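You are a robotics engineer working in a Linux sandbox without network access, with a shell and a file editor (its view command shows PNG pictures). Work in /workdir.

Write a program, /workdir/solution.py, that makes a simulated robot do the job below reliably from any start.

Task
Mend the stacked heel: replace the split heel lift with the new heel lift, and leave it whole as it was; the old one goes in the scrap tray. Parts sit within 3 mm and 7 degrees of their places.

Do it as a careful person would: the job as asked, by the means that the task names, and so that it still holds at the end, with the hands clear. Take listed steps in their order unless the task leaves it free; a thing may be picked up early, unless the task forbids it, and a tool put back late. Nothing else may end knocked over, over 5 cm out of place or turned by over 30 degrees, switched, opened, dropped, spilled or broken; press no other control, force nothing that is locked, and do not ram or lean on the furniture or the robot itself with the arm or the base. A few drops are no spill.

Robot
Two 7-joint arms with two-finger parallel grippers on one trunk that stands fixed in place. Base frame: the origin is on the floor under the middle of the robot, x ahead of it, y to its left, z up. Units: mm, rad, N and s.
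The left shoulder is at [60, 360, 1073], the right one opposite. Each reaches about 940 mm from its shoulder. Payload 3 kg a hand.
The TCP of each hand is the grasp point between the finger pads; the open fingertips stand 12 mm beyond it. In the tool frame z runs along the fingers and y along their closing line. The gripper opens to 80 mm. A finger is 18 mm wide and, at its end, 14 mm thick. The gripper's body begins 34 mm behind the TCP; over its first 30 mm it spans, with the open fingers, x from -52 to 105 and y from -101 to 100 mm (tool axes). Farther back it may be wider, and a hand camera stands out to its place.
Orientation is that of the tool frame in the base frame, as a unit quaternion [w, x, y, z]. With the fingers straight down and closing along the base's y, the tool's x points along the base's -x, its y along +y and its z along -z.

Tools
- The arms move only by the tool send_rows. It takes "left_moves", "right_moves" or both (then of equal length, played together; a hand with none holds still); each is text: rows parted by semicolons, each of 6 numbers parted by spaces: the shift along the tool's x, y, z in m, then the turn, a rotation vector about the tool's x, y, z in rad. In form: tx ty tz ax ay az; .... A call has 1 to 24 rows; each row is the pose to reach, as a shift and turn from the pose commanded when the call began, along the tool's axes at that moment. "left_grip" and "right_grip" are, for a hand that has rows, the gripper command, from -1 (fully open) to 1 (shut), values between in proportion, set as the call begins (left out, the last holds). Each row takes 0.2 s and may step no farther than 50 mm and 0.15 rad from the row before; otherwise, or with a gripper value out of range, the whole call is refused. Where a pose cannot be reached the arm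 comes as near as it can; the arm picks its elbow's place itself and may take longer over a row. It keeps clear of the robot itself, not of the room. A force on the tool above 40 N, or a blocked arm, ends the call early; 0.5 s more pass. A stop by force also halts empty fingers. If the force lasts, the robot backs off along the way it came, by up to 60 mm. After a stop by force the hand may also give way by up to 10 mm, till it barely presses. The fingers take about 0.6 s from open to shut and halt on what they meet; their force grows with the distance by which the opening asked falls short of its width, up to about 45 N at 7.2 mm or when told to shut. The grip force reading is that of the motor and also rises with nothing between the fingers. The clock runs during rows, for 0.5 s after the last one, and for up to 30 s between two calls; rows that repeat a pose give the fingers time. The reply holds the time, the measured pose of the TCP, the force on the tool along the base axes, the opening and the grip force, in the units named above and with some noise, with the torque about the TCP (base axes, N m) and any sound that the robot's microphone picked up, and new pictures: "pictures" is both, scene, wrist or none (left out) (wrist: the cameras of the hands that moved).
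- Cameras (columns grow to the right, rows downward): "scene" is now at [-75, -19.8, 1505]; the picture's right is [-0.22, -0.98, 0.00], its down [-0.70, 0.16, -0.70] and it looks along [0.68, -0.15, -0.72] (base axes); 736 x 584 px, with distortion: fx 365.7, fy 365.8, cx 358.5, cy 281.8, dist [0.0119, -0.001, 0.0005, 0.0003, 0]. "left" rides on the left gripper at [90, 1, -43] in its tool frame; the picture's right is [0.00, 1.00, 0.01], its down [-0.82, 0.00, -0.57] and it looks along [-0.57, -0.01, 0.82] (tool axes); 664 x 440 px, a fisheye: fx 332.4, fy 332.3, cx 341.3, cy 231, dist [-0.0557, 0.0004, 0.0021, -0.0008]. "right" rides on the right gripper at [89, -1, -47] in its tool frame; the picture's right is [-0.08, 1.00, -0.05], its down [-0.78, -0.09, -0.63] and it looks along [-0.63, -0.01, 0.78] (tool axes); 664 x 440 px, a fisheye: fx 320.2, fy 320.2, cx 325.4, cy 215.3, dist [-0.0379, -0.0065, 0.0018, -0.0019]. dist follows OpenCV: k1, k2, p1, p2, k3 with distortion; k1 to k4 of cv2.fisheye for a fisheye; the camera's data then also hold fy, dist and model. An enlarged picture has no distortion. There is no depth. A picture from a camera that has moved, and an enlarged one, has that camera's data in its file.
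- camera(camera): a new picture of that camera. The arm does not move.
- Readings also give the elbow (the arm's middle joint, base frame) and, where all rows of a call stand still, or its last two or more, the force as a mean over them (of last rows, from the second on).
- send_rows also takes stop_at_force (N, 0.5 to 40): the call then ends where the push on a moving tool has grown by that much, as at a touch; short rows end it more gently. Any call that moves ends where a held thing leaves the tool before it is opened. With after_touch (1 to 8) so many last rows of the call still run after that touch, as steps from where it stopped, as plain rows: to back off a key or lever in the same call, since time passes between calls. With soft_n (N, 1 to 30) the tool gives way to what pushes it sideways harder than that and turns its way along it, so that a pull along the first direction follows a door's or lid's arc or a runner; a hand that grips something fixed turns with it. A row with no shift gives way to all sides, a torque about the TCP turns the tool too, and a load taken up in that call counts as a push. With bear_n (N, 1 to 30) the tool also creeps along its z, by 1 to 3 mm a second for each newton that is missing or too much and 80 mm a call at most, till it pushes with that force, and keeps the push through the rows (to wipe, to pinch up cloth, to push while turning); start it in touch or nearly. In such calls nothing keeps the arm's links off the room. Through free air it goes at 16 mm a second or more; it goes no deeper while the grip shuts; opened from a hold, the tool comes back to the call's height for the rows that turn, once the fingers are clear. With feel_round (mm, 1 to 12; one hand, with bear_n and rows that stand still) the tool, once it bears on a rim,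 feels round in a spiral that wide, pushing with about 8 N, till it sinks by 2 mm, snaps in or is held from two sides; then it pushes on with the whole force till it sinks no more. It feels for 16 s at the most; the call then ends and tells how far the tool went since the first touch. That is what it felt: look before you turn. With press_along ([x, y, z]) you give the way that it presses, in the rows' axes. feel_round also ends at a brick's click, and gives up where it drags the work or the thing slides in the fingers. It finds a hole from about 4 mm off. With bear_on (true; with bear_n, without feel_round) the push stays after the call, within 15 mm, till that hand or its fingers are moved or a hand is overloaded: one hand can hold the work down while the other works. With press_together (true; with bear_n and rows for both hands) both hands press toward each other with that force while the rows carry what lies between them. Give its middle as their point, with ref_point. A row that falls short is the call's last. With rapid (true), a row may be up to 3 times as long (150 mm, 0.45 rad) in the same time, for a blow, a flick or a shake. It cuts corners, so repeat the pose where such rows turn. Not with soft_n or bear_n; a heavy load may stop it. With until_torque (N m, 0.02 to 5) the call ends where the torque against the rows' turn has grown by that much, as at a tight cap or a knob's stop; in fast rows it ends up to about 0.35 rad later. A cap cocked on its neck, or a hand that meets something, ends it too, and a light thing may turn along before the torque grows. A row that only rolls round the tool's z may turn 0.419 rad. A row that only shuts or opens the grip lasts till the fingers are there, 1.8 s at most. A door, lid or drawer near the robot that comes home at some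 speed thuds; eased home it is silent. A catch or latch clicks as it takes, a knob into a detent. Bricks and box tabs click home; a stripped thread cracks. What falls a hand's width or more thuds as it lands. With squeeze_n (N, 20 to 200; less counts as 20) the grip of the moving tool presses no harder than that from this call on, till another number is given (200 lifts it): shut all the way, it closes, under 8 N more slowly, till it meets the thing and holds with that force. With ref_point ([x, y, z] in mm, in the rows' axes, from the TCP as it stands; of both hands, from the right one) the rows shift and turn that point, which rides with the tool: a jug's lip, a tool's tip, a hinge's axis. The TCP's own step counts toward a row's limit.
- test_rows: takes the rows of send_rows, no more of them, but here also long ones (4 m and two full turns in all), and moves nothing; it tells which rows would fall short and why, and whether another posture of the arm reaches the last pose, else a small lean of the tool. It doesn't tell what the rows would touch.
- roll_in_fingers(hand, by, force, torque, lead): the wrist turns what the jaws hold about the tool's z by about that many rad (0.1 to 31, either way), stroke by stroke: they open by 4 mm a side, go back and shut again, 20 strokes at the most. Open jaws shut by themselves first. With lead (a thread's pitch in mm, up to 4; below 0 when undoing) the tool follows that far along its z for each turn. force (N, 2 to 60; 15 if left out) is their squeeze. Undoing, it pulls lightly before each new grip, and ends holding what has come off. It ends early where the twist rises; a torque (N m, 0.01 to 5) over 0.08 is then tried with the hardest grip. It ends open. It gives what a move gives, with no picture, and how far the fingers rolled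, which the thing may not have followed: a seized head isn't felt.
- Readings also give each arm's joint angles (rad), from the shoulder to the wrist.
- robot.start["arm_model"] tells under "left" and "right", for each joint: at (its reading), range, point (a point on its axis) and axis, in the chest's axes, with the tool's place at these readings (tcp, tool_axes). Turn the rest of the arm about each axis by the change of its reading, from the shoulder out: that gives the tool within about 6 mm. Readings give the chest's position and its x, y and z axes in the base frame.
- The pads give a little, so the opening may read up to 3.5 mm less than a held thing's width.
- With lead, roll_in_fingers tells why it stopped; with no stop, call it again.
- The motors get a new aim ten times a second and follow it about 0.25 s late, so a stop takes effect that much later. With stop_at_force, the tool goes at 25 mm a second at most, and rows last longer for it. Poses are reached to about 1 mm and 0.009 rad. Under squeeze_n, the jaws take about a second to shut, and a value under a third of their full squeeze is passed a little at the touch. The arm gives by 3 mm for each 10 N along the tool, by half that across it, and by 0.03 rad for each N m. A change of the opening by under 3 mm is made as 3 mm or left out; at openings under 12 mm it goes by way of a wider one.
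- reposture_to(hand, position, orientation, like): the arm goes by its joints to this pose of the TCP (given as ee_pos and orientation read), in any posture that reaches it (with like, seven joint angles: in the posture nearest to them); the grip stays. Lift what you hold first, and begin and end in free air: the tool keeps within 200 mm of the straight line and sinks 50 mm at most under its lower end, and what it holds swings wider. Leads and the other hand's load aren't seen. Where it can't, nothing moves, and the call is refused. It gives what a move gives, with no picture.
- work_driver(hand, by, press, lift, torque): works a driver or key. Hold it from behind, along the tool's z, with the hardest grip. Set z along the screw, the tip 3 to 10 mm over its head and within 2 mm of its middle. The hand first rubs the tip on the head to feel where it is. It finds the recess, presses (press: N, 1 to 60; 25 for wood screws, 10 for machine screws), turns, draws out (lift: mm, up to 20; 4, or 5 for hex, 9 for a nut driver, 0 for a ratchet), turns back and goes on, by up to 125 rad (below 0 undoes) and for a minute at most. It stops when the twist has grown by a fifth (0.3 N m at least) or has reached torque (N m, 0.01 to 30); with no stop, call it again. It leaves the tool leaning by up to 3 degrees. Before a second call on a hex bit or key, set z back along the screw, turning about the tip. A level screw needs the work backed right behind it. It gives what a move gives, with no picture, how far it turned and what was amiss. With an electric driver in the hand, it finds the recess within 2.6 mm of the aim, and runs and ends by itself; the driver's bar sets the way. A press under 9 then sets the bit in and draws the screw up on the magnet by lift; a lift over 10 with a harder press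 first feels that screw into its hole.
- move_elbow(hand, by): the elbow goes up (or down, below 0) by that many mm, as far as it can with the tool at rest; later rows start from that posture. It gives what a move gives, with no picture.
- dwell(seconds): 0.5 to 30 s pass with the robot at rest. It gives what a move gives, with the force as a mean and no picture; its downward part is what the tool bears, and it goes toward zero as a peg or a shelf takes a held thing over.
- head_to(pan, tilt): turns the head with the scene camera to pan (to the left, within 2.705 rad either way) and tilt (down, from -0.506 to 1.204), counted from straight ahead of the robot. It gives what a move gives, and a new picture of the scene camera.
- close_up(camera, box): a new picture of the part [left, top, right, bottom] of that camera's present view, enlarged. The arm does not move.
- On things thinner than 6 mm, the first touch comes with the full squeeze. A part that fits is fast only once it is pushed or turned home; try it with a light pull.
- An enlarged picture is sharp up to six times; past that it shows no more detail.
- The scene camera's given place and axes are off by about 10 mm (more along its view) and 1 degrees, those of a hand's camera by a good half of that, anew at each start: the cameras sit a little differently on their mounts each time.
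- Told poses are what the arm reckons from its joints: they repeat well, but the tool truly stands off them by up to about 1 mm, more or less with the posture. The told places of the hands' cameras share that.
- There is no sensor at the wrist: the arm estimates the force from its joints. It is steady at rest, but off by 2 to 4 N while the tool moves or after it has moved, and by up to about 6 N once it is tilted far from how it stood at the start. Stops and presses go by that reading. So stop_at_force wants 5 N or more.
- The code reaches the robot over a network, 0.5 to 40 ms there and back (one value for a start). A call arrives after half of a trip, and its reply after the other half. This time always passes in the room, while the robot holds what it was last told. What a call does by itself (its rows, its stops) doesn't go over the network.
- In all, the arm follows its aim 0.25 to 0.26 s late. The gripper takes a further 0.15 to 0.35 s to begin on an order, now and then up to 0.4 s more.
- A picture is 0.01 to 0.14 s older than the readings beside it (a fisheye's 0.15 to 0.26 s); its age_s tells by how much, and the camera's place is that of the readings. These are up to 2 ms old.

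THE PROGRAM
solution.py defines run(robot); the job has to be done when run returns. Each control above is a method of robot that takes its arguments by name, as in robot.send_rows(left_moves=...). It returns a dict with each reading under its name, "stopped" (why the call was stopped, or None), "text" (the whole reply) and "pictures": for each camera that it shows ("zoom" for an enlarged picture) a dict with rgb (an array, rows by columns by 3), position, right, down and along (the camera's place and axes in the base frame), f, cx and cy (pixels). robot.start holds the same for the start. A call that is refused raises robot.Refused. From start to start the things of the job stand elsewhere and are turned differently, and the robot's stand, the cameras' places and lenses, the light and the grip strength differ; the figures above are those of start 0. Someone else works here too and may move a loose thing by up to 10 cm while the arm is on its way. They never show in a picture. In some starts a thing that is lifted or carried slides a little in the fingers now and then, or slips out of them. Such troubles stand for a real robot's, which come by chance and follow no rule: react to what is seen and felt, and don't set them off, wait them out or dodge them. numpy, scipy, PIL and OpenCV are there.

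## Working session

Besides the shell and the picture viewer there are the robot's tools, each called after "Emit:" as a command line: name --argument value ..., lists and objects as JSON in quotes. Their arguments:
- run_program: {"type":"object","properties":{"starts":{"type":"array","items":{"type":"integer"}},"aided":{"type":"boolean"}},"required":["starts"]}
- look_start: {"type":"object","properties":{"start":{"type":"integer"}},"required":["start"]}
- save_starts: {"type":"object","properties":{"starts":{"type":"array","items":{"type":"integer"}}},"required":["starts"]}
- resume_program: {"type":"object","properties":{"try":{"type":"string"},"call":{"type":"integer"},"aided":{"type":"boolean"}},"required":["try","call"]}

Start 0 reads:
t: 0.0
left_ee_pos: [571.5, 6.0, 1109.2]
left_orientation: [0.0, -0.003, 1.0, -0.001]
left_force: [0.0, 0.0, 0.0]
left_moment: [0.0, 0.0, 0.0]
left_grip_width: 80.0
left_grip_force: 0.1
left_joint angles: [0.503, 0.204, 0.113, 1.705, -0.023, 1.232, 0.627]
left_elbow: [182.0, 281.9, 1366.2]
right_ee_pos: [482.9, -462.4, 1115.8]
right_orientation: [-0.001, 0.0, 1.0, 0.0]
right_force: [0.0, 0.0, 0.0]
right_moment: [0.0, 0.0, 0.0]
right_grip_width: 80.0
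right_grip_force: 0.1
right_joint angles: [-0.222, -0.374, -0.016, 2.347, -0.007, 1.169, -0.232]
right_elbow: [21.9, -353.1, 1397.0]
chest position: [0.1, 0.2, 1073.0]
chest axes: [[1.0, 0.0003, 0.0], [-0.0003, 1.0, 0.0], [0.0, 0.0, 1.0]]
head pan, tilt: [-0.22, 0.801]
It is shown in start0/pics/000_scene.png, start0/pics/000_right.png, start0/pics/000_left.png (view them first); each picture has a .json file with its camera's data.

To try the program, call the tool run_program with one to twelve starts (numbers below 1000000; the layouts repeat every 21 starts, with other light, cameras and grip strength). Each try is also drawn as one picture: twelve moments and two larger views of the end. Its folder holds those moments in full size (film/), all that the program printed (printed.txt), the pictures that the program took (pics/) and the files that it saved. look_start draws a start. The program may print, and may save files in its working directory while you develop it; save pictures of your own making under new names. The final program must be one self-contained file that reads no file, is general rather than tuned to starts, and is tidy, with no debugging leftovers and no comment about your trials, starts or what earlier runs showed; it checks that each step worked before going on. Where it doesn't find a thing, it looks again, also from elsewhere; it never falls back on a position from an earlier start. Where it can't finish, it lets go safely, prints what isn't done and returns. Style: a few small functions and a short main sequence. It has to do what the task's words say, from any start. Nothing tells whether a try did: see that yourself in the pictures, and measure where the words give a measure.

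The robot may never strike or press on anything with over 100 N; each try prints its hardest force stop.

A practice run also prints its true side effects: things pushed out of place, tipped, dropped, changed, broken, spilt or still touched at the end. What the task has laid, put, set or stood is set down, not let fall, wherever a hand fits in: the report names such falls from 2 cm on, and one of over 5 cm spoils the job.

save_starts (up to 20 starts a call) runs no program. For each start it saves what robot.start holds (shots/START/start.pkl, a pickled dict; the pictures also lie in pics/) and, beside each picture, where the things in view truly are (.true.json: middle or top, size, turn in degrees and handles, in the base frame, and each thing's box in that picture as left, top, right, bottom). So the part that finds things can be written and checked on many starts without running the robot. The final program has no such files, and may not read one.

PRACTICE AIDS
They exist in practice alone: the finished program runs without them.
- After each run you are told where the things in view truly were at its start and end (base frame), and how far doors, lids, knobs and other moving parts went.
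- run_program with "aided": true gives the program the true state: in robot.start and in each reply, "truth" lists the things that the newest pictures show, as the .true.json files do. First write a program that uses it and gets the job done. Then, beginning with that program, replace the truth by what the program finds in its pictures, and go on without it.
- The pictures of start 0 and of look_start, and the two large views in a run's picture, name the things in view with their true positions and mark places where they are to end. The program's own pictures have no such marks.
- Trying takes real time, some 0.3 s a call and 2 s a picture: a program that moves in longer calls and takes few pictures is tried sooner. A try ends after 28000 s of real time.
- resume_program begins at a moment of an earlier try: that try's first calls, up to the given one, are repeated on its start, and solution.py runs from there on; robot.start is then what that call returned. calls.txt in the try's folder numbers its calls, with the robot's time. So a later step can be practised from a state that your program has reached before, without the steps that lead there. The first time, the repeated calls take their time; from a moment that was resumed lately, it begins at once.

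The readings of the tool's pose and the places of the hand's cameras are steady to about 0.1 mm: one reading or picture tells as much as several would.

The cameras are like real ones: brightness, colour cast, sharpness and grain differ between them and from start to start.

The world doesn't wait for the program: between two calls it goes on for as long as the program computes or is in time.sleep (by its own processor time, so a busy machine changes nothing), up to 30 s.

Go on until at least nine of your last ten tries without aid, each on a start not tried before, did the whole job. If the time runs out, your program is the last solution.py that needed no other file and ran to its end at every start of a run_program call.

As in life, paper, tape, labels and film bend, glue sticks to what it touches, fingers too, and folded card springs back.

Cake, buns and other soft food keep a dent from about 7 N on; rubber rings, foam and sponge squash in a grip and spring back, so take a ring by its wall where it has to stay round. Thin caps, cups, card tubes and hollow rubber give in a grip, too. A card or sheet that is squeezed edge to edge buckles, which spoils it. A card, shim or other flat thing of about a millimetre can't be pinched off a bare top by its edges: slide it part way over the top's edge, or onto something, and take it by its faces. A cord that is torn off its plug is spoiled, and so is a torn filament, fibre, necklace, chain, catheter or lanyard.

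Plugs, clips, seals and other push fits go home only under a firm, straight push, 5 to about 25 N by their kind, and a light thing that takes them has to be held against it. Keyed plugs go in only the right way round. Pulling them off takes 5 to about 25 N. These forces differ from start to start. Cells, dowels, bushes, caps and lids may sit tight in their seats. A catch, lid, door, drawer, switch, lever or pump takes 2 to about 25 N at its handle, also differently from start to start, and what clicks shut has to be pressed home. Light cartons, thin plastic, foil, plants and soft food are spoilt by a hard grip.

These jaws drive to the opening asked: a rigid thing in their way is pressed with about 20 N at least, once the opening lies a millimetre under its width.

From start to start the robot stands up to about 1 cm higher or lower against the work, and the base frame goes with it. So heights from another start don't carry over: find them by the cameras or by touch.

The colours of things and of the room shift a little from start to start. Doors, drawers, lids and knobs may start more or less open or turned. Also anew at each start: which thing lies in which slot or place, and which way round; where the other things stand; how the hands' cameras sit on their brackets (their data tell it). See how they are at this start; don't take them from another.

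```bash
cd /workdir; ls -laR . | head -50; cat start0/pics/*.json; nproc; python3 -V
```

```text
.:
total 16
drwxr-xr-x  4 agent agent 4096 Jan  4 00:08 .
drwxr-xr-x 22 root  root  4096 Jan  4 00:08 ..
drwxr-xr-x  2 agent agent 4096 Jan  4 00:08 pics
drwxr-xr-x  3 agent agent 4096 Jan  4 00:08 start0

./pics:
total 8
drwxr-xr-x 2 agent agent 4096 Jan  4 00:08 .
drwxr-xr-x 4 agent agent 4096 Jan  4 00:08 ..

./start0:
total 12
drwxr-xr-x 3 agent agent 4096 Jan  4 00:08 .
drwxr-xr-x 4 agent agent 4096 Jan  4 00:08 ..
drwxr-xr-x 2 agent agent 4096 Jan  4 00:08 pics

./start0/pics:
total 1412
drwxr-xr-x 2 agent agent   4096 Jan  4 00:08 .
drwxr-xr-x 3 agent agent   4096 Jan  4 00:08 ..
-rw-r--r-- 1 agent agent    268 Jan  1  1970 000_left.json
-rw-r--r-- 1 agent agent 455554 Jan  1  1970 000_left.png
-rw-r--r-- 1 agent agent    276 Jan  1  1970 000_right.json
-rw-r--r-- 1 agent agent 384357 Jan  1  1970 000_right.png
-rw-r--r-- 1 agent agent    274 Jan  1  1970 000_scene.json
-rw-r--r-- 1 agent agent 580586 Jan  1  1970 000_scene.png
{"position": [482.4, 7.2, 1152.3], "right": [-0.0028, 1.0, -0.0075], "down": [0.825, 0.0065, 0.5651], "along": [0.5652, -0.0046, -0.825], "f": 332.4, "cx": 341.3, "cy": 231.0, "fy": 332.3, "dist": [-0.0557, 0.0004, 0.0021, -0.0008], "model": "fisheye", "age_s": 0.204}{"position": [394.6, -463.8, 1163.0], "right": [0.0789, 0.9958, 0.0459], "down": [0.7766, -0.0903, 0.6236], "along": [0.6251, -0.0136, -0.7805], "f": 320.2, "cx": 325.4, "cy": 215.3, "fy": 320.2, "dist": [-0.0379, -0.0065, 0.0018, -0.0019], "model": "fisheye", "age_s": 0.226}{"position": [-75.0, -19.8, 1505.0], "right": [-0.2174, -0.9761, 0.0], "down": [-0.7006, 0.1561, -0.6963], "along": [0.6796, -0.1514, -0.7178], "f": 365.7, "cx": 358.5, "cy": 281.8, "fy": 365.8, "dist": [0.0119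, -0.001, 0.0005, 0.0003, 0], "model": "radial", "age_s": 0.032}2
Python 3.13.15
```

View /workdir/start0/pics/000_scene.png

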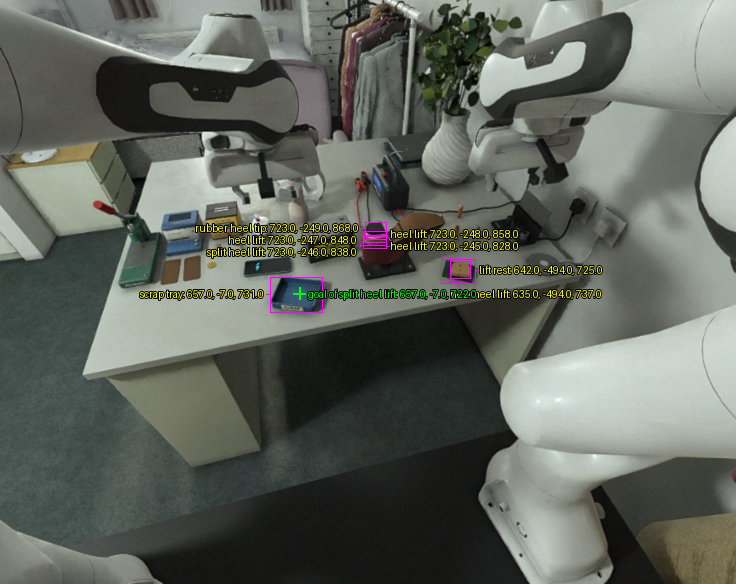

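View /workdir/start0/pics/000_right.png

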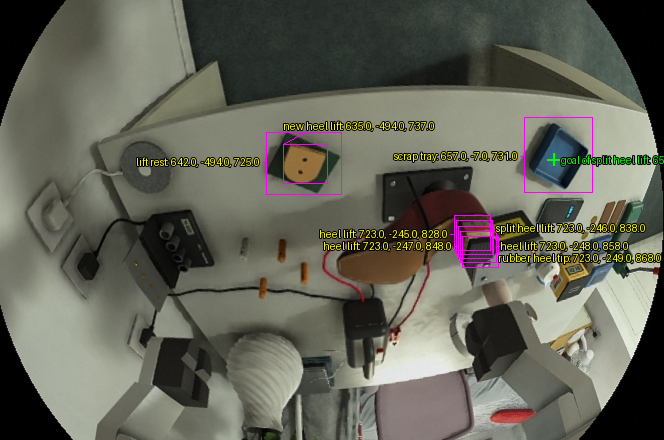

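View /workdir/start0/pics/000_left.png

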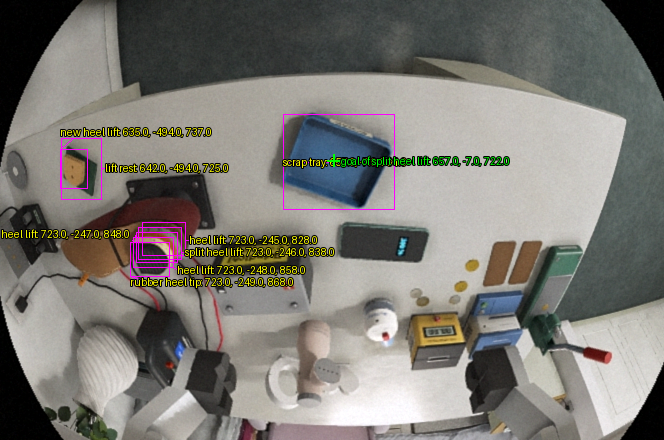

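Emit:
save_starts --starts '[0,1,2,3,4,5,6,7,8,9,10,11,12,13,14,15,16,17,18,19]'

```text
shots/0: start.pkl, pics/000_scene.true.json, pics/000_right.true.json, pics/000_left.true.json
shots/1: start.pkl, pics/000_scene.true.json, pics/000_right.true.json, pics/000_left.true.json
shots/2: start.pkl, pics/000_scene.true.json, pics/000_right.true.json, pics/000_left.true.json
shots/3: start.pkl, pics/000_scene.true.json, pics/000_right.true.json, pics/000_left.true.json
shots/4: start.pkl, pics/000_scene.true.json, pics/000_right.true.json, pics/000_left.true.json
shots/5: start.pkl, pics/000_scene.true.json, pics/000_right.true.json, pics/000_left.true.json
shots/6: start.pkl, pics/000_scene.true.json, pics/000_right.true.json, pics/000_left.true.json
shots/7: start.pkl, pics/000_scene.true.json, pics/000_right.true.json, pics/000_left.true.json
shots/8: start.pkl, pics/000_scene.true.json, pics/000_right.true.json, pics/000_left.true.json
shots/9: start.pkl, pics/000_scene.true.json, pics/000_right.true.json, pics/000_left.true.json
shots/10: start.pkl, pics/000_scene.true.json, pics/000_right.true.json, pics/000_left.true.json
shots/11: start.pkl, pics/000_scene.true.json, pics/000_right.true.json, pics/000_left.true.json
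shots/12: start.pkl, pics/000_scene.true.json, pics/000_right.true.json, pics/000_left.true.json
shots/13: start.pkl, pics/000_scene.true.json, pics/000_right.true.json, pics/000_left.true.json
shots/14: start.pkl, pics/000_scene.true.json, pics/000_right.true.json, pics/000_left.true.json
shots/15: start.pkl, pics/000_scene.true.json, pics/000_right.true.json, pics/000_left.true.json
shots/16: start.pkl, pics/000_scene.true.json, pics/000_right.true.json, pics/000_left.true.json
shots/17: start.pkl, pics/000_scene.true.json, pics/000_right.true.json, pics/000_left.true.json
shots/18: start.pkl, pics/000_scene.true.json, pics/000_right.true.json, pics/000_left.true.json
shots/19: start.pkl, pics/000_scene.true.json, pics/000_right.true.json, pics/000_left.true.json
```

```bash
cd /workdir; ls -R shots | head -30; cat shots/0/pics/*scene*.true.json
```

```text
shots:
0
1
10
11
12
13
14
15
16
17
18
19
2
3
4
5
6
7
8
9

shots/0:
pics
start.pkl

shots/0/pics:
000_left.json
000_left.png
000_left.true.json
{"time_s": 0.0, "things": [{"name": "heel lift", "centre": [723.0, -245.0, 828.0], "size": [59.0, 58.0, 10.0], "yaw": -90.0, "tilt": 0, "foot_top_z": [823.0, 833.0], "box": [363, 239, 386, 248]}, {"name": "new heel lift", "centre": [635.0, -494.0, 737.0], "size": [57.0, 55.0, 10.0], "yaw": 154.0, "tilt": 0, "foot_top_z": [732.0, 742.0], "box": [450, 261, 470, 278]}, {"name": "heel lift", "centre": [723.0, -247.0, 848.0], "size": [55.0, 53.0, 10.0], "yaw": -90.0, "tilt": 0, "foot_top_z": [843.0, 853.0], "box": [363, 235, 386, 242]}, {"name": "heel lift", "centre": [723.0, -248.0, 858.0], "size": [53.0, 50.0, 10.0], "yaw": -90.0, "tilt": 0, "foot_top_z": [853.0, 863.0], "box": [364, 231, 386, 239]}, {"name": "rubber heel tip", "centre": [723.0, -249.0, 868.0], "size": [51.0,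 48.0, 10.0], "yaw": -90.0, "tilt": 0, "foot_top_z": [863.0, 873.0], "box": [365, 222, 386, 236]}, {"name": "split heel lift", "centre": [723.0, -246.0, 838.0], "size": [57.0, 55.0, 10.0], "yaw": -90.0, "tilt": 0, "foot_top_z": [833.0, 843.0], "box": [363, 236, 386, 245]}, {"name": "heel scrap", "top": [657.0, -7.0, 722.0], "size": [119.0, 99.0], "yaw": -113.0}, {"name": "scrap tray", "centre": [657.0, -7.0, 731.0], "size": [125.0, 105.0, 26.0], "yaw": -113.0, "tilt": 0, "foot_top_z": [718.0, 744.0], "box": [270, 277, 322, 312]}, {"name": "lift rest", "centre": [642.0, -494.0, 725.0], "size": [90.0, 75.0, 14.0], "yaw": -124.0, "tilt": 0, "foot_top_z": [718.0, 732.0], "box": [441, 259, 475, 283]}]}
```

```bash
cd /workdir; cat > dump.py <<'E'
import json,pickle,sys
for s in range(20):
    d=pickle.load(open(f'shots/{s}/start.pkl','rb'))
    T={}
    for c in ['scene','left','right']:
        for t in json.load(open(f'shots/{s}/pics/000_{c}.true.json'))['things']:
            T.setdefault((t['name'],tuple(t.get('centre',t.get('top')))),[t,[]])[1].append(c[0])
    print('==',s,d['left_ee_pos'],d['right_ee_pos'],d.get('head pan, tilt'))
    for k,(t,cs) in sorted(T.items(),key=lambda kv:kv[0][1][2]):
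        print('  ',k,t['size'],t['yaw'],t.get('tilt'),''.join(cs))
d=pickle.load(open(f'shots/0/start.pkl','rb'))
print(d.keys()); print(d['text']); print(d['arm_model']); print({k:v for k,v in d['pictures']['left'].items() if k!='rgb'})
E
python3 dump.py
```

```text
== 0 [571.5, 6.0, 1109.2] [482.9, -462.4, 1115.8] [-0.22, 0.801]
   ('heel scrap', (657.0, -7.0, 722.0)) [119.0, 99.0] -113.0 None slr
   ('lift rest', (642.0, -494.0, 725.0)) [90.0, 75.0, 14.0] -124.0 0 slr
   ('scrap tray', (657.0, -7.0, 731.0)) [125.0, 105.0, 26.0] -113.0 0 slr
   ('new heel lift', (635.0, -494.0, 737.0)) [57.0, 55.0, 10.0] 154.0 0 slr
   ('heel lift', (723.0, -245.0, 828.0)) [59.0, 58.0, 10.0] -90.0 0 slr
   ('split heel lift', (723.0, -246.0, 838.0)) [57.0, 55.0, 10.0] -90.0 0 slr
   ('heel lift', (723.0, -247.0, 848.0)) [55.0, 53.0, 10.0] -90.0 0 slr
   ('heel lift', (723.0, -248.0, 858.0)) [53.0, 50.0, 10.0] -90.0 0 slr
   ('rubber heel tip', (723.0, -249.0, 868.0)) [51.0, 48.0, 10.0] -90.0 0 slr
== 1 [485.3, 7.1, 1134.7] [444.9, -372.2, 1102.4] [-0.274, 0.733]
   ('heel scrap', (691.0, -571.0, 716.0)) [119.0, 99.0] -91.0 None slr
   ('new heel lift', (693.0, -74.0, 731.0)) [57.0, 55.0, 10.0] 144.0 0 slr
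   ('heel lift', (712.0, -259.0, 822.0)) [59.0, 58.0, 10.0] -88.0 0 slr
   ('split heel lift', (712.0, -260.0, 832.0)) [57.0, 55.0, 10.0] -88.0 0 slr
   ('heel lift', (712.0, -261.0, 842.0)) [55.0, 53.0, 10.0] -88.0 0 slr
   ('heel lift', (712.0, -262.0, 852.0)) [53.0, 50.0, 10.0] -88.0 0 slr
   ('rubber heel tip', (712.0, -263.0, 862.0)) [51.0, 48.0, 10.0] -88.0 0 slr
== 2 [657.7, -16.6, 1026.0] [414.5, -515.0, 1104.8] [-0.323, 0.752]
   ('coin', (899.0, 56.0, 712.0)) [27.0, 26.0, 3.0] 9.0 0 slr
   ('coin', (894.0, 127.0, 712.0)) [28.0, 27.0, 3.0] -30.0 0 slr
   ('coin', (928.0, 55.0, 712.0)) [24.0, 23.0, 3.0] -49.0 0 slr
   ('coin', (936.0, 102.0, 712.0)) [28.0, 27.0, 3.0] -73.0 0 slr
   ('leather tab', (886.0, 196.0, 712.0)) [50.0, 110.0, 3.0] -90.0 0 slr
   ('heel scrap', (666.0, -104.0, 715.0)) [119.0, 99.0] 124.0 None slr
   ('mobile phone', (846.0, -58.0, 715.0)) [70.0, 145.0, 8.0] -24.0 0 slr
   ('scrap tray', (666.0, -104.0, 724.0)) [125.0, 105.0, 26.0] 124.0 0 slr
   ('new heel lift', (640.0, -563.0, 730.0)) [57.0, 55.0, 10.0] 75.0 0 slr
   ('scooter battery', (819.0, -257.0, 762.0)) [152.0, 88.0, 103.0] -89.0 0 slr
   ('heel lift', (716.0, -337.0, 821.0)) [59.0, 58.0, 10.0] -93.0 0 slr
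   ('split heel lift', (716.0, -338.0, 831.0)) [57.0, 55.0, 10.0] -93.0 0 slr
   ('heel lift', (716.0, -339.0, 841.0)) [55.0, 53.0, 10.0] -93.0 0 slr
   ('heel lift', (716.0, -340.0, 851.0)) [53.0, 50.0, 10.0] -93.0 0 slr
   ('rubber heel tip', (716.0, -341.0, 861.0)) [51.0, 48.0, 10.0] -93.0 0 slr
   ('steamer filler cap', (1009.0, -165.0, 882.0)) [45.0, 44.0, 13.0] -131.0 0 slr
== 3 [555.7, -20.6, 1065.3] [456.0, -489.1, 1084.8] [-0.138, 0.621]
   ('heel scrap', (623.0, -607.0, 720.0)) [119.0, 99.0] -76.0 None slr
   ('lift rest', (709.0, 65.0, 724.0)) [90.0, 75.0, 14.0] -113.0 0 slr
   ('scrap tray', (623.0, -607.0, 729.0)) [125.0, 105.0, 26.0] -76.0 0 slr
   ('new heel lift', (701.0, 50.0, 736.0)) [57.0, 55.0, 10.0] -172.0 0 slr
   ('scooter battery', (836.0, -180.0, 768.0)) [152.0, 88.0, 103.0] -58.0 0 slr
   ('heel lift', (737.0, -279.0, 826.0)) [59.0, 58.0, 10.0] -92.0 0 slr
   ('split heel lift', (737.0, -280.0, 836.0)) [57.0, 55.0, 10.0] -92.0 0 slr
   ('heel lift', (737.0, -281.0, 846.0)) [55.0, 53.0, 10.0] -92.0 0 slr
   ('heel lift', (737.0, -282.0, 856.0)) [53.0, 50.0, 10.0] -92.0 0 slr
   ('rubber heel tip', (737.0, -283.0, 867.0)) [51.0, 48.0, 10.0] -92.0 0 slr
== 4 [611.0, -40.5, 1075.2] [397.5, -423.4, 1057.8] [-0.309, 0.641]
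   ('heel scrap', (661.0, -611.0, 726.0)) [119.0, 99.0] -88.0 None slr
   ('mobile phone', (841.0, 12.0, 726.0)) [70.0, 145.0, 8.0] -17.0 0 slr
   ('lift rest', (706.0, -2.0, 730.0)) [90.0, 75.0, 14.0] -125.0 0 slr
   ('new heel lift', (706.0, -2.0, 742.0)) [57.0, 55.0, 10.0] -125.0 0 slr
   ('scooter battery', (837.0, -219.0, 774.0)) [152.0, 88.0, 103.0] -125.0 0 slrTraceback (most recent call last):
  File "/workdir/dump.py", line 10, in <module>
    print('  ',k,t['size'],t['yaw'],t.get('tilt'),''.join(cs))
                 ~^^^^^^^^
KeyError: 'size'
```

```bash
cd /workdir; sed -i "s/t\['size'\],t\['yaw'\]/t.get('size'),t.get('yaw')/; s/        print('  ',k/        if any(w in k[0] for w in ['heel','lift','tray','shoe']): print('  ',k/" dump.py; python3 dump.py | tail -n +36
```

```text
   ('heel lift', (737.0, -282.0, 856.0)) [53.0, 50.0, 10.0] -92.0 0 slr
   ('rubber heel tip', (737.0, -283.0, 867.0)) [51.0, 48.0, 10.0] -92.0 0 slr
== 4 [611.0, -40.5, 1075.2] [397.5, -423.4, 1057.8] [-0.309, 0.641]
   ('heel scrap', (661.0, -611.0, 726.0)) [119.0, 99.0] -88.0 None slr
   ('lift rest', (706.0, -2.0, 730.0)) [90.0, 75.0, 14.0] -125.0 0 slr
   ('new heel lift', (706.0, -2.0, 742.0)) [57.0, 55.0, 10.0] -125.0 0 slr
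   ('heel lift', (717.0, -310.0, 832.0)) [59.0, 58.0, 10.0] -88.0 0 slr
   ('split heel lift', (717.0, -311.0, 842.0)) [57.0, 55.0, 10.0] -88.0 0 slr
   ('heel lift', (717.0, -312.0, 852.0)) [55.0, 53.0, 10.0] -88.0 0 slr
   ('heel lift', (717.0, -313.0, 862.0)) [53.0, 50.0, 10.0] -88.0 0 slr
   ('rubber heel tip', (717.0, -314.0, 873.0)) [51.0, 48.0, 10.0] -88.0 0 slr
== 5 [535.4, 15.4, 1047.6] [415.5, -442.3, 1064.8] [-0.223, 0.888]
   ('heel scrap', (713.0, -589.0, 734.0)) [119.0, 99.0] -72.0 None slr
   ('lift rest', (711.0, 26.0, 737.0)) [90.0, 75.0, 14.0] -101.0 0 slr
   ('new heel lift', (697.0, 12.0, 749.0)) [57.0, 55.0, 10.0] 103.0 0 slr
   ('heel lift', (761.0, -314.0, 840.0)) [59.0, 58.0, 10.0] -90.0 0 slr
   ('split heel lift', (761.0, -315.0, 850.0)) [57.0, 55.0, 10.0] -90.0 0 slr
   ('heel lift', (761.0, -316.0, 860.0)) [55.0, 53.0, 10.0] -90.0 0 slr
   ('heel lift', (761.0, -317.0, 869.0)) [53.0, 50.0, 10.0] -90.0 0 slr
   ('rubber heel tip', (761.0, -318.0, 880.0)) [51.0, 48.0, 10.0] -90.0 0 slr
== 6 [484.0, -29.9, 1055.7] [399.1, -558.5, 1101.0] [-0.337, 0.688]
   ('heel scrap', (724.0, -764.0, 733.0)) [119.0, 99.0] -84.0 None slr
   ('new heel lift', (807.0, -50.0, 748.0)) [57.0, 55.0, 10.0] 146.0 0 slr
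   ('heel lift', (781.0, -454.0, 839.0)) [59.0, 58.0, 10.0] -96.0 0 slr
   ('split heel lift', (780.0, -455.0, 849.0)) [57.0, 55.0, 10.0] -96.0 0 slr
   ('heel lift', (780.0, -456.0, 859.0)) [55.0, 53.0, 10.0] -96.0 0 slr
   ('heel lift', (780.0, -457.0, 869.0)) [53.0, 50.0, 10.0] -96.0 0 slr
   ('rubber heel tip', (780.0, -458.0, 879.0)) [51.0, 48.0, 10.0] -96.0 0 slr
== 7 [566.7, -32.4, 1029.2] [431.2, -545.3, 1055.6] [-0.311, 0.693]
   ('heel scrap', (616.0, -579.0, 716.0)) [119.0, 99.0] -74.0 None slr
   ('lift rest', (688.0, 24.0, 720.0)) [90.0, 75.0, 14.0] -143.0 0 slr
   ('scrap tray', (616.0, -579.0, 725.0)) [125.0, 105.0, 26.0] -74.0 0 slr
   ('new heel lift', (687.0, 23.0, 732.0)) [57.0, 55.0, 10.0] -143.0 0 slr
   ('heel lift', (662.0, -345.0, 823.0)) [59.0, 58.0, 10.0] -96.0 0 slr
   ('split heel lift', (662.0, -346.0, 832.0)) [57.0, 55.0, 10.0] -96.0 0 slr
   ('heel lift', (662.0, -347.0, 842.0)) [55.0, 53.0, 10.0] -96.0 0 slr
   ('heel lift', (662.0, -348.0, 852.0)) [53.0, 50.0, 10.0] -96.0 0 slr
   ('rubber heel tip', (662.0, -349.0, 863.0)) [51.0, 48.0, 10.0] -96.0 0 slr
== 8 [526.5, -33.3, 1035.8] [334.9, -433.0, 1134.2] [-0.913, 0.733]
   ('heel scrap', (165.0, -955.0, 725.0)) [119.0, 99.0] -160.0 None slr
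   ('new heel lift', (581.0, -485.0, 741.0)) [57.0, 55.0, 10.0] -90.0 0 slr
   ('heel lift', (368.0, -787.0, 831.0)) [59.0, 58.0, 10.0] -133.0 0 slr
   ('split heel lift', (368.0, -788.0, 841.0)) [57.0, 55.0, 10.0] -133.0 0 slr
   ('heel lift', (367.0, -789.0, 851.0)) [55.0, 53.0, 10.0] -133.0 0 slr
   ('heel lift', (366.0, -789.0, 861.0)) [53.0, 50.0, 10.0] -133.0 0 slr
   ('rubber heel tip', (366.0, -790.0, 871.0)) [51.0, 48.0, 10.0] -133.0 0 slr
== 9 [484.1, -35.6, 1118.5] [352.0, -409.4, 1060.2] [-0.253, 0.75]
   ('heel scrap', (696.0, -551.0, 734.0)) [119.0, 99.0] -97.0 None slr
   ('lift rest', (638.0, 6.0, 737.0)) [90.0, 75.0, 14.0] -115.0 0 slr
   ('new heel lift', (638.0, 5.0, 749.0)) [57.0, 55.0, 10.0] -115.0 0 slr
   ('heel lift', (702.0, -312.0, 840.0)) [59.0, 58.0, 10.0] -91.0 0 slr
   ('split heel lift', (702.0, -313.0, 850.0)) [57.0, 55.0, 10.0] -91.0 0 slr
   ('heel lift', (702.0, -314.0, 860.0)) [55.0, 53.0, 10.0] -91.0 0 slr
   ('heel lift', (702.0, -315.0, 870.0)) [53.0, 50.0, 10.0] -91.0 0 slr
   ('rubber heel tip', (702.0, -316.0, 880.0)) [51.0, 48.0, 10.0] -91.0 0 slr
== 10 [407.7, 42.4, 1080.1] [486.3, -422.4, 1093.3] [-0.11, 0.775]
   ('heel scrap', (695.0, -419.0, 727.0)) [119.0, 99.0] -95.0 None slr
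   ('lift rest', (589.0, 170.0, 731.0)) [90.0, 75.0, 14.0] -112.0 0 slr
   ('scrap tray', (695.0, -419.0, 736.0)) [125.0, 105.0, 26.0] -95.0 0 slr
   ('new heel lift', (589.0, 170.0, 743.0)) [57.0, 55.0, 10.0] -112.0 0 slr
   ('heel lift', (732.0, -177.0, 834.0)) [59.0, 58.0, 10.0] -83.0 0 slr
   ('split heel lift', (732.0, -178.0, 843.0)) [57.0, 55.0, 10.0] -83.0 0 slr
   ('heel lift', (732.0, -178.0, 853.0)) [55.0, 53.0, 10.0] -83.0 0 slr
   ('heel lift', (732.0, -179.0, 863.0)) [53.0, 50.0, 10.0] -83.0 0 slr
   ('rubber heel tip', (732.0, -180.0, 874.0)) [51.0, 48.0, 10.0] -83.0 0 slr
== 11 [555.8, 21.9, 1029.3] [419.9, -306.0, 1076.4] [-0.206, 0.888]
   ('heel scrap', (789.0, -497.0, 718.0)) [119.0, 99.0] -84.0 None slr
   ('lift rest', (712.0, 37.0, 721.0)) [90.0, 75.0, 14.0] -80.0 0 slr
   ('new heel lift', (706.0, 52.0, 733.0)) [57.0, 55.0, 10.0] 124.0 0 slr
   ('heel lift', (756.0, -240.0, 824.0)) [59.0, 58.0, 10.0] -87.0 0 slr
   ('split heel lift', (756.0, -241.0, 834.0)) [57.0, 55.0, 10.0] -87.0 0 slr
   ('heel lift', (756.0, -242.0, 843.0)) [55.0, 53.0, 10.0] -87.0 0 slr
   ('heel lift', (756.0, -243.0, 853.0)) [53.0, 50.0, 10.0] -87.0 0 slr
   ('rubber heel tip', (756.0, -244.0, 864.0)) [51.0, 48.0, 10.0] -87.0 0 slr
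== 12 [559.8, 17.3, 1079.7] [364.8, -483.4, 1036.2] [-0.293, 0.637]
   ('heel scrap', (657.0, 37.0, 714.0)) [119.0, 99.0] -100.0 None slr
   ('scrap tray', (657.0, 37.0, 723.0)) [125.0, 105.0, 26.0] -100.0 0 slr
   ('new heel lift', (686.0, -658.0, 730.0)) [57.0, 55.0, 10.0] -60.0 0 slr
   ('heel lift', (729.0, -321.0, 820.0)) [59.0, 58.0, 10.0] -94.0 0 slr
   ('split heel lift', (729.0, -322.0, 830.0)) [57.0, 55.0, 10.0] -94.0 0 slr
   ('heel lift', (729.0, -323.0, 840.0)) [55.0, 53.0, 10.0] -94.0 0 slr
   ('heel lift', (729.0, -324.0, 850.0)) [53.0, 50.0, 10.0] -94.0 0 slr
   ('rubber heel tip', (729.0, -325.0, 861.0)) [51.0, 48.0, 10.0] -94.0 0 slr
== 13 [408.3, 42.9, 1062.3] [473.9, -504.7, 1140.2] [-0.298, 0.752]
   ('heel scrap', (628.0, -612.0, 728.0)) [119.0, 99.0] -104.0 None slr
   ('new heel lift', (705.0, 116.0, 743.0)) [57.0, 55.0, 10.0] -53.0 0 slr
   ('heel lift', (716.0, -283.0, 834.0)) [59.0, 58.0, 10.0] -91.0 0 slr
   ('split heel lift', (716.0, -284.0, 844.0)) [57.0, 55.0, 10.0] -91.0 0 slr
   ('heel lift', (716.0, -285.0, 854.0)) [55.0, 53.0, 10.0] -91.0 0 slr
   ('heel lift', (716.0, -286.0, 864.0)) [53.0, 50.0, 10.0] -91.0 0 slr
   ('rubber heel tip', (716.0, -287.0, 874.0)) [51.0, 48.0, 10.0] -91.0 0 slr
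== 14 [640.8, -11.4, 1047.6] [387.7, -378.7, 1040.1] [-0.339, 0.78]
   ('heel scrap', (669.0, -601.0, 714.0)) [119.0, 99.0] -77.0 None slr
   ('lift rest', (636.0, 46.0, 717.0)) [90.0, 75.0, 14.0] -115.0 0 slr
   ('new heel lift', (636.0, 46.0, 730.0)) [57.0, 55.0, 10.0] -115.0 0 slr
   ('heel lift', (745.0, -246.0, 820.0)) [59.0, 58.0, 10.0] -87.0 0 slr
   ('split heel lift', (746.0, -247.0, 830.0)) [57.0, 55.0, 10.0] -87.0 0 slr
   ('heel lift', (746.0, -248.0, 840.0)) [55.0, 53.0, 10.0] -87.0 0 slr
   ('heel lift', (746.0, -249.0, 850.0)) [53.0, 50.0, 10.0] -87.0 0 slr
   ('rubber heel tip', (746.0, -250.0, 860.0)) [51.0, 48.0, 10.0] -87.0 0 slr
== 15 [485.3, -9.1, 1088.5] [461.0, -494.1, 1131.5] [-0.307, 0.763]
   ('heel scrap', (656.0, 43.0, 733.0)) [119.0, 99.0] -79.0 None slr
   ('scrap tray', (656.0, 43.0, 742.0)) [125.0, 105.0, 26.0] -79.0 0 slr
   ('new heel lift', (699.0, -653.0, 748.0)) [57.0, 55.0, 10.0] -136.0 0 slr
   ('heel lift', (721.0, -268.0, 839.0)) [59.0, 58.0, 10.0] -85.0 0 slr
   ('split heel lift', (721.0, -269.0, 849.0)) [57.0, 55.0, 10.0] -85.0 0 slr
   ('heel lift', (721.0, -270.0, 859.0)) [55.0, 53.0, 10.0] -85.0 0 slr
   ('heel lift', (721.0, -271.0, 869.0)) [53.0, 50.0, 10.0] -85.0 0 slr
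   ('rubber heel tip', (721.0, -272.0, 879.0)) [51.0, 48.0, 10.0] -85.0 0 slr
== 16 [485.2, 4.6, 1109.8] [464.2, -470.7, 1131.4] [-0.229, 0.757]
   ('heel scrap', (628.0, -550.0, 720.0)) [119.0, 99.0] -70.0 None slr
   ('scrap tray', (628.0, -550.0, 729.0)) [125.0, 105.0, 26.0] -70.0 0 slr
   ('new heel lift', (759.0, 78.0, 736.0)) [57.0, 55.0, 10.0] 137.0 0 slr
   ('heel lift', (716.0, -301.0, 827.0)) [59.0, 58.0, 10.0] -93.0 0 slr
   ('split heel lift', (716.0, -302.0, 836.0)) [57.0, 55.0, 10.0] -93.0 0 slr
   ('heel lift', (716.0, -303.0, 846.0)) [55.0, 53.0, 10.0] -93.0 0 slr
   ('heel lift', (716.0, -304.0, 856.0)) [53.0, 50.0, 10.0] -93.0 0 slr
   ('rubber heel tip', (716.0, -305.0, 867.0)) [51.0, 48.0, 10.0] -93.0 0 slr
== 17 [484.7, 15.7, 1059.9] [411.1, -400.3, 1033.5] [-0.122, 0.693]
   ('heel scrap', (802.0, -638.0, 722.0)) [119.0, 99.0] -96.0 None slr
   ('lift rest', (650.0, 68.0, 725.0)) [90.0, 75.0, 14.0] -114.0 0 slr
   ('new heel lift', (640.0, 68.0, 737.0)) [57.0, 55.0, 10.0] -124.0 0 slr
   ('heel lift', (776.0, -305.0, 828.0)) [59.0, 58.0, 10.0] -85.0 0 slr
   ('split heel lift', (776.0, -306.0, 838.0)) [57.0, 55.0, 10.0] -85.0 0 slr
   ('heel lift', (776.0, -307.0, 847.0)) [55.0, 53.0, 10.0] -85.0 0 slr
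   ('heel lift', (776.0, -308.0, 857.0)) [53.0, 50.0, 10.0] -85.0 0 slr
   ('rubber heel tip', (776.0, -309.0, 868.0)) [51.0, 48.0, 10.0] -85.0 0 slr
== 18 [481.1, -61.6, 1041.3] [357.9, -527.4, 1081.1] [-0.37, 0.737]
   ('heel scrap', (608.0, -590.0, 728.0)) [119.0, 99.0] -112.0 None slr
   ('lift rest', (707.0, -35.0, 731.0)) [90.0, 75.0, 14.0] -119.0 0 slr
   ('scrap tray', (608.0, -590.0, 737.0)) [125.0, 105.0, 26.0] -112.0 0 slr
   ('new heel lift', (707.0, -35.0, 743.0)) [57.0, 55.0, 10.0] -119.0 0 slr
   ('heel lift', (674.0, -335.0, 834.0)) [59.0, 58.0, 10.0] -95.0 0 slr
   ('split heel lift', (674.0, -336.0, 844.0)) [57.0, 55.0, 10.0] -95.0 0 slr
   ('heel lift', (674.0, -337.0, 853.0)) [55.0, 53.0, 10.0] -95.0 0 slr
   ('heel lift', (674.0, -338.0, 863.0)) [53.0, 50.0, 10.0] -95.0 0 slr
   ('rubber heel tip', (674.0, -339.0, 874.0)) [51.0, 48.0, 10.0] -95.0 0 slr
== 19 [484.6, 29.3, 1107.8] [416.8, -454.5, 1076.2] [-0.236, 0.74]
   ('heel scrap', (696.0, 22.0, 715.0)) [119.0, 99.0] -84.0 None slr
   ('scrap tray', (696.0, 22.0, 724.0)) [125.0, 105.0, 26.0] -84.0 0 slr
   ('new heel lift', (703.0, -574.0, 730.0)) [57.0, 55.0, 10.0] 24.0 0 slr
   ('heel lift', (751.0, -226.0, 821.0)) [59.0, 58.0, 10.0] -89.0 0 slr
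   ('split heel lift', (751.0, -227.0, 831.0)) [57.0, 55.0, 10.0] -89.0 0 slr
   ('heel lift', (751.0, -228.0, 841.0)) [55.0, 53.0, 10.0] -89.0 0 slr
   ('heel lift', (751.0, -229.0, 851.0)) [53.0, 50.0, 10.0] -89.0 0 slr
   ('rubber heel tip', (751.0, -230.0, 861.0)) [51.0, 48.0, 10.0] -89.0 0 slr
dict_keys(['stopped', 'text', 't', 'left_ee_pos', 'left_orientation', 'left_force', 'left_moment', 'left_grip_width', 'left_grip_force', 'left_joint angles', 'left_elbow', 'right_ee_pos', 'right_orientation', 'right_force', 'right_moment', 'right_grip_width', 'right_grip_force', 'right_joint angles', 'right_elbow', 'chest position', 'chest axes', 'head pan, tilt', 'pictures', 'arm_model'])
t: 0.0
left_ee_pos: [571.5, 6.0, 1109.2]
left_orientation: [0.0, -0.003, 1.0, -0.001]
left_force: [0.0, 0.0, 0.0]
left_moment: [0.0, 0.0, 0.0]
left_grip_width: 80.0
left_grip_force: 0.1
left_joint angles: [0.503, 0.204, 0.113, 1.705, -0.023, 1.232, 0.627]
left_elbow: [182.0, 281.9, 1366.2]
right_ee_pos: [482.9, -462.4, 1115.8]
right_orientation: [-0.001, 0.0, 1.0, 0.0]
right_force: [0.0, 0.0, 0.0]
right_moment: [0.0, 0.0, 0.0]
right_grip_width: 80.0
right_grip_force: 0.1
right_joint angles: [-0.222, -0.374, -0.016, 2.347, -0.007, 1.169, -0.232]
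right_elbow: [21.9, -353.1, 1397.0]
chest position: [0.1, 0.2, 1073.0]
chest axes: [[1.0, 0.0003, 0.0], [-0.0003, 1.0, 0.0], [0.0, 0.0, 1.0]]
head pan, tilt: [-0.22, 0.801]
{'left': {'at': [0.50248, 0.20473, 0.1131, 1.70519, -0.02321, 1.23273, 0.62588], 'range': [[-2.86234, 2.86234], [-1.72788, 1.72788], [-2.86234, 2.86234], [0.10472, 3.03687], [-2.86234, 2.86234], [-0.57596, 3.12414], [-3.64774, 2.07694]], 'point': [[60.0, 360.0, 0.0], [60.0, 360.0, 0.0], [116.3, 329.1, 309.4], [182.2, 282.2, 292.7], [500.1, 57.0, 243.3], [500.1, 57.0, 243.3], [571.7, 5.7, 136.3]], 'axis': [[0.0, 0.0, -1.0], [0.4816, 0.8764, 0.0], [-0.1782, 0.0979, -0.9791], [0.5754, 0.8175, -0.023], [-0.7671, 0.5493, 0.3314], [0.5818, 0.8133, -0.0011], [0.0004, 0.0011, 1.0]], 'slides': [False, False, False, False, False, False, False], 'tcp': [571.6, 5.6, 36.3], 'tool_axes': [[-1.0, -0.0049, 0.0004], [-0.0049, 1.0, -0.0011], [-0.0004, -0.0011, -1.0]]}, 'right': {'at': [-0.22096, -0.3735, -0.01553, 2.3466, -0.00611, 1.16937, -0.23283], 'range': [[-2.86234, 2.86234], [-1.72788, 1.72788], [-2.86234, 2.86234], [0.10472, 3.03687], [-2.86234, 2.86234], [-0.57596, 3.12414], [-3.64774, 2.07694]], 'point': [[60.0, -360.0, 0.0], [60.0, -360.0, 0.0], [-52.5, -334.7, 294.2], [22.2, -352.8, 324.3], [397.3, -442.3, 249.8], [397.3, -442.3, 249.8], [482.8, -462.6, 142.7]], 'axis': [[0.0, 0.0, 1.0], [0.2192, 0.9757, 0.0], [-0.356, 0.08, 0.9311], [0.2332, 0.9724, 0.0056], [0.8953, -0.2124, -0.3917], [0.2308, 0.973, -0.0001], [-0.0009, 0.0002, -1.0]], 'slides': [False, False, False, False, False, False, False], 'tcp': [482.7, -462.6, 42.7], 'tool_axes': [[-1.0, 0.0001, 0.0009], [0.0001, 1.0, 0.0002], [-0.0009, 0.0002, -1.0]]}}
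{'position': array([ 482.4,    7.2, 1152.3]), 'right': array([-0.0028,  1.    , -0.0075]), 'down': array([0.825 , 0.0065, 0.5651]), 'along': array([ 0.5652, -0.0046, -0.825 ]), 'f': 332.4, 'cx': 341.3, 'cy': 231.0, 'fy': 332.3, 'dist': array([-0.0557,  0.0004,  0.0021, -0.0008]), 'model': 'fisheye', 'age_s': 0.204}
```

```bash
cd /workdir; cat > mont.py <<'E'
import sys
from PIL import Image
def mont(files,out,cols=2,scale=1):
    ims=[Image.open(f).convert('RGB') for f in files]
    w=int(max(i.width for i in ims)*scale);h=int(max(i.height for i in ims)*scale)
    rows=(len(ims)+cols-1)//cols
    M=Image.new('RGB',(w*cols,h*rows))
    for k,i in enumerate(ims):
        M.paste(i.resize((int(i.width*scale),int(i.height*scale)),Image.LANCZOS),((k%cols)*w,(k//cols)*h))
    M.save(out)
if __name__=='__main__':
    mont(sys.argv[4:],sys.argv[1],int(sys.argv[2]),float(sys.argv[3]))
E
mkdir -p v; python3 mont.py v/a.png 3 0.9 shots/{0,1,2,3,4,5}/pics/000_scene.png;python3 mont.py v/b.png 3 0.9 shots/{6,7,8,9,10,11}/pics/000_scene.png; python3 mont.py v/c.png 3 0.9 shots/{12,13,14,15,16,17,18,19}/pics/000_scene.png
```

```text
(no output)
```

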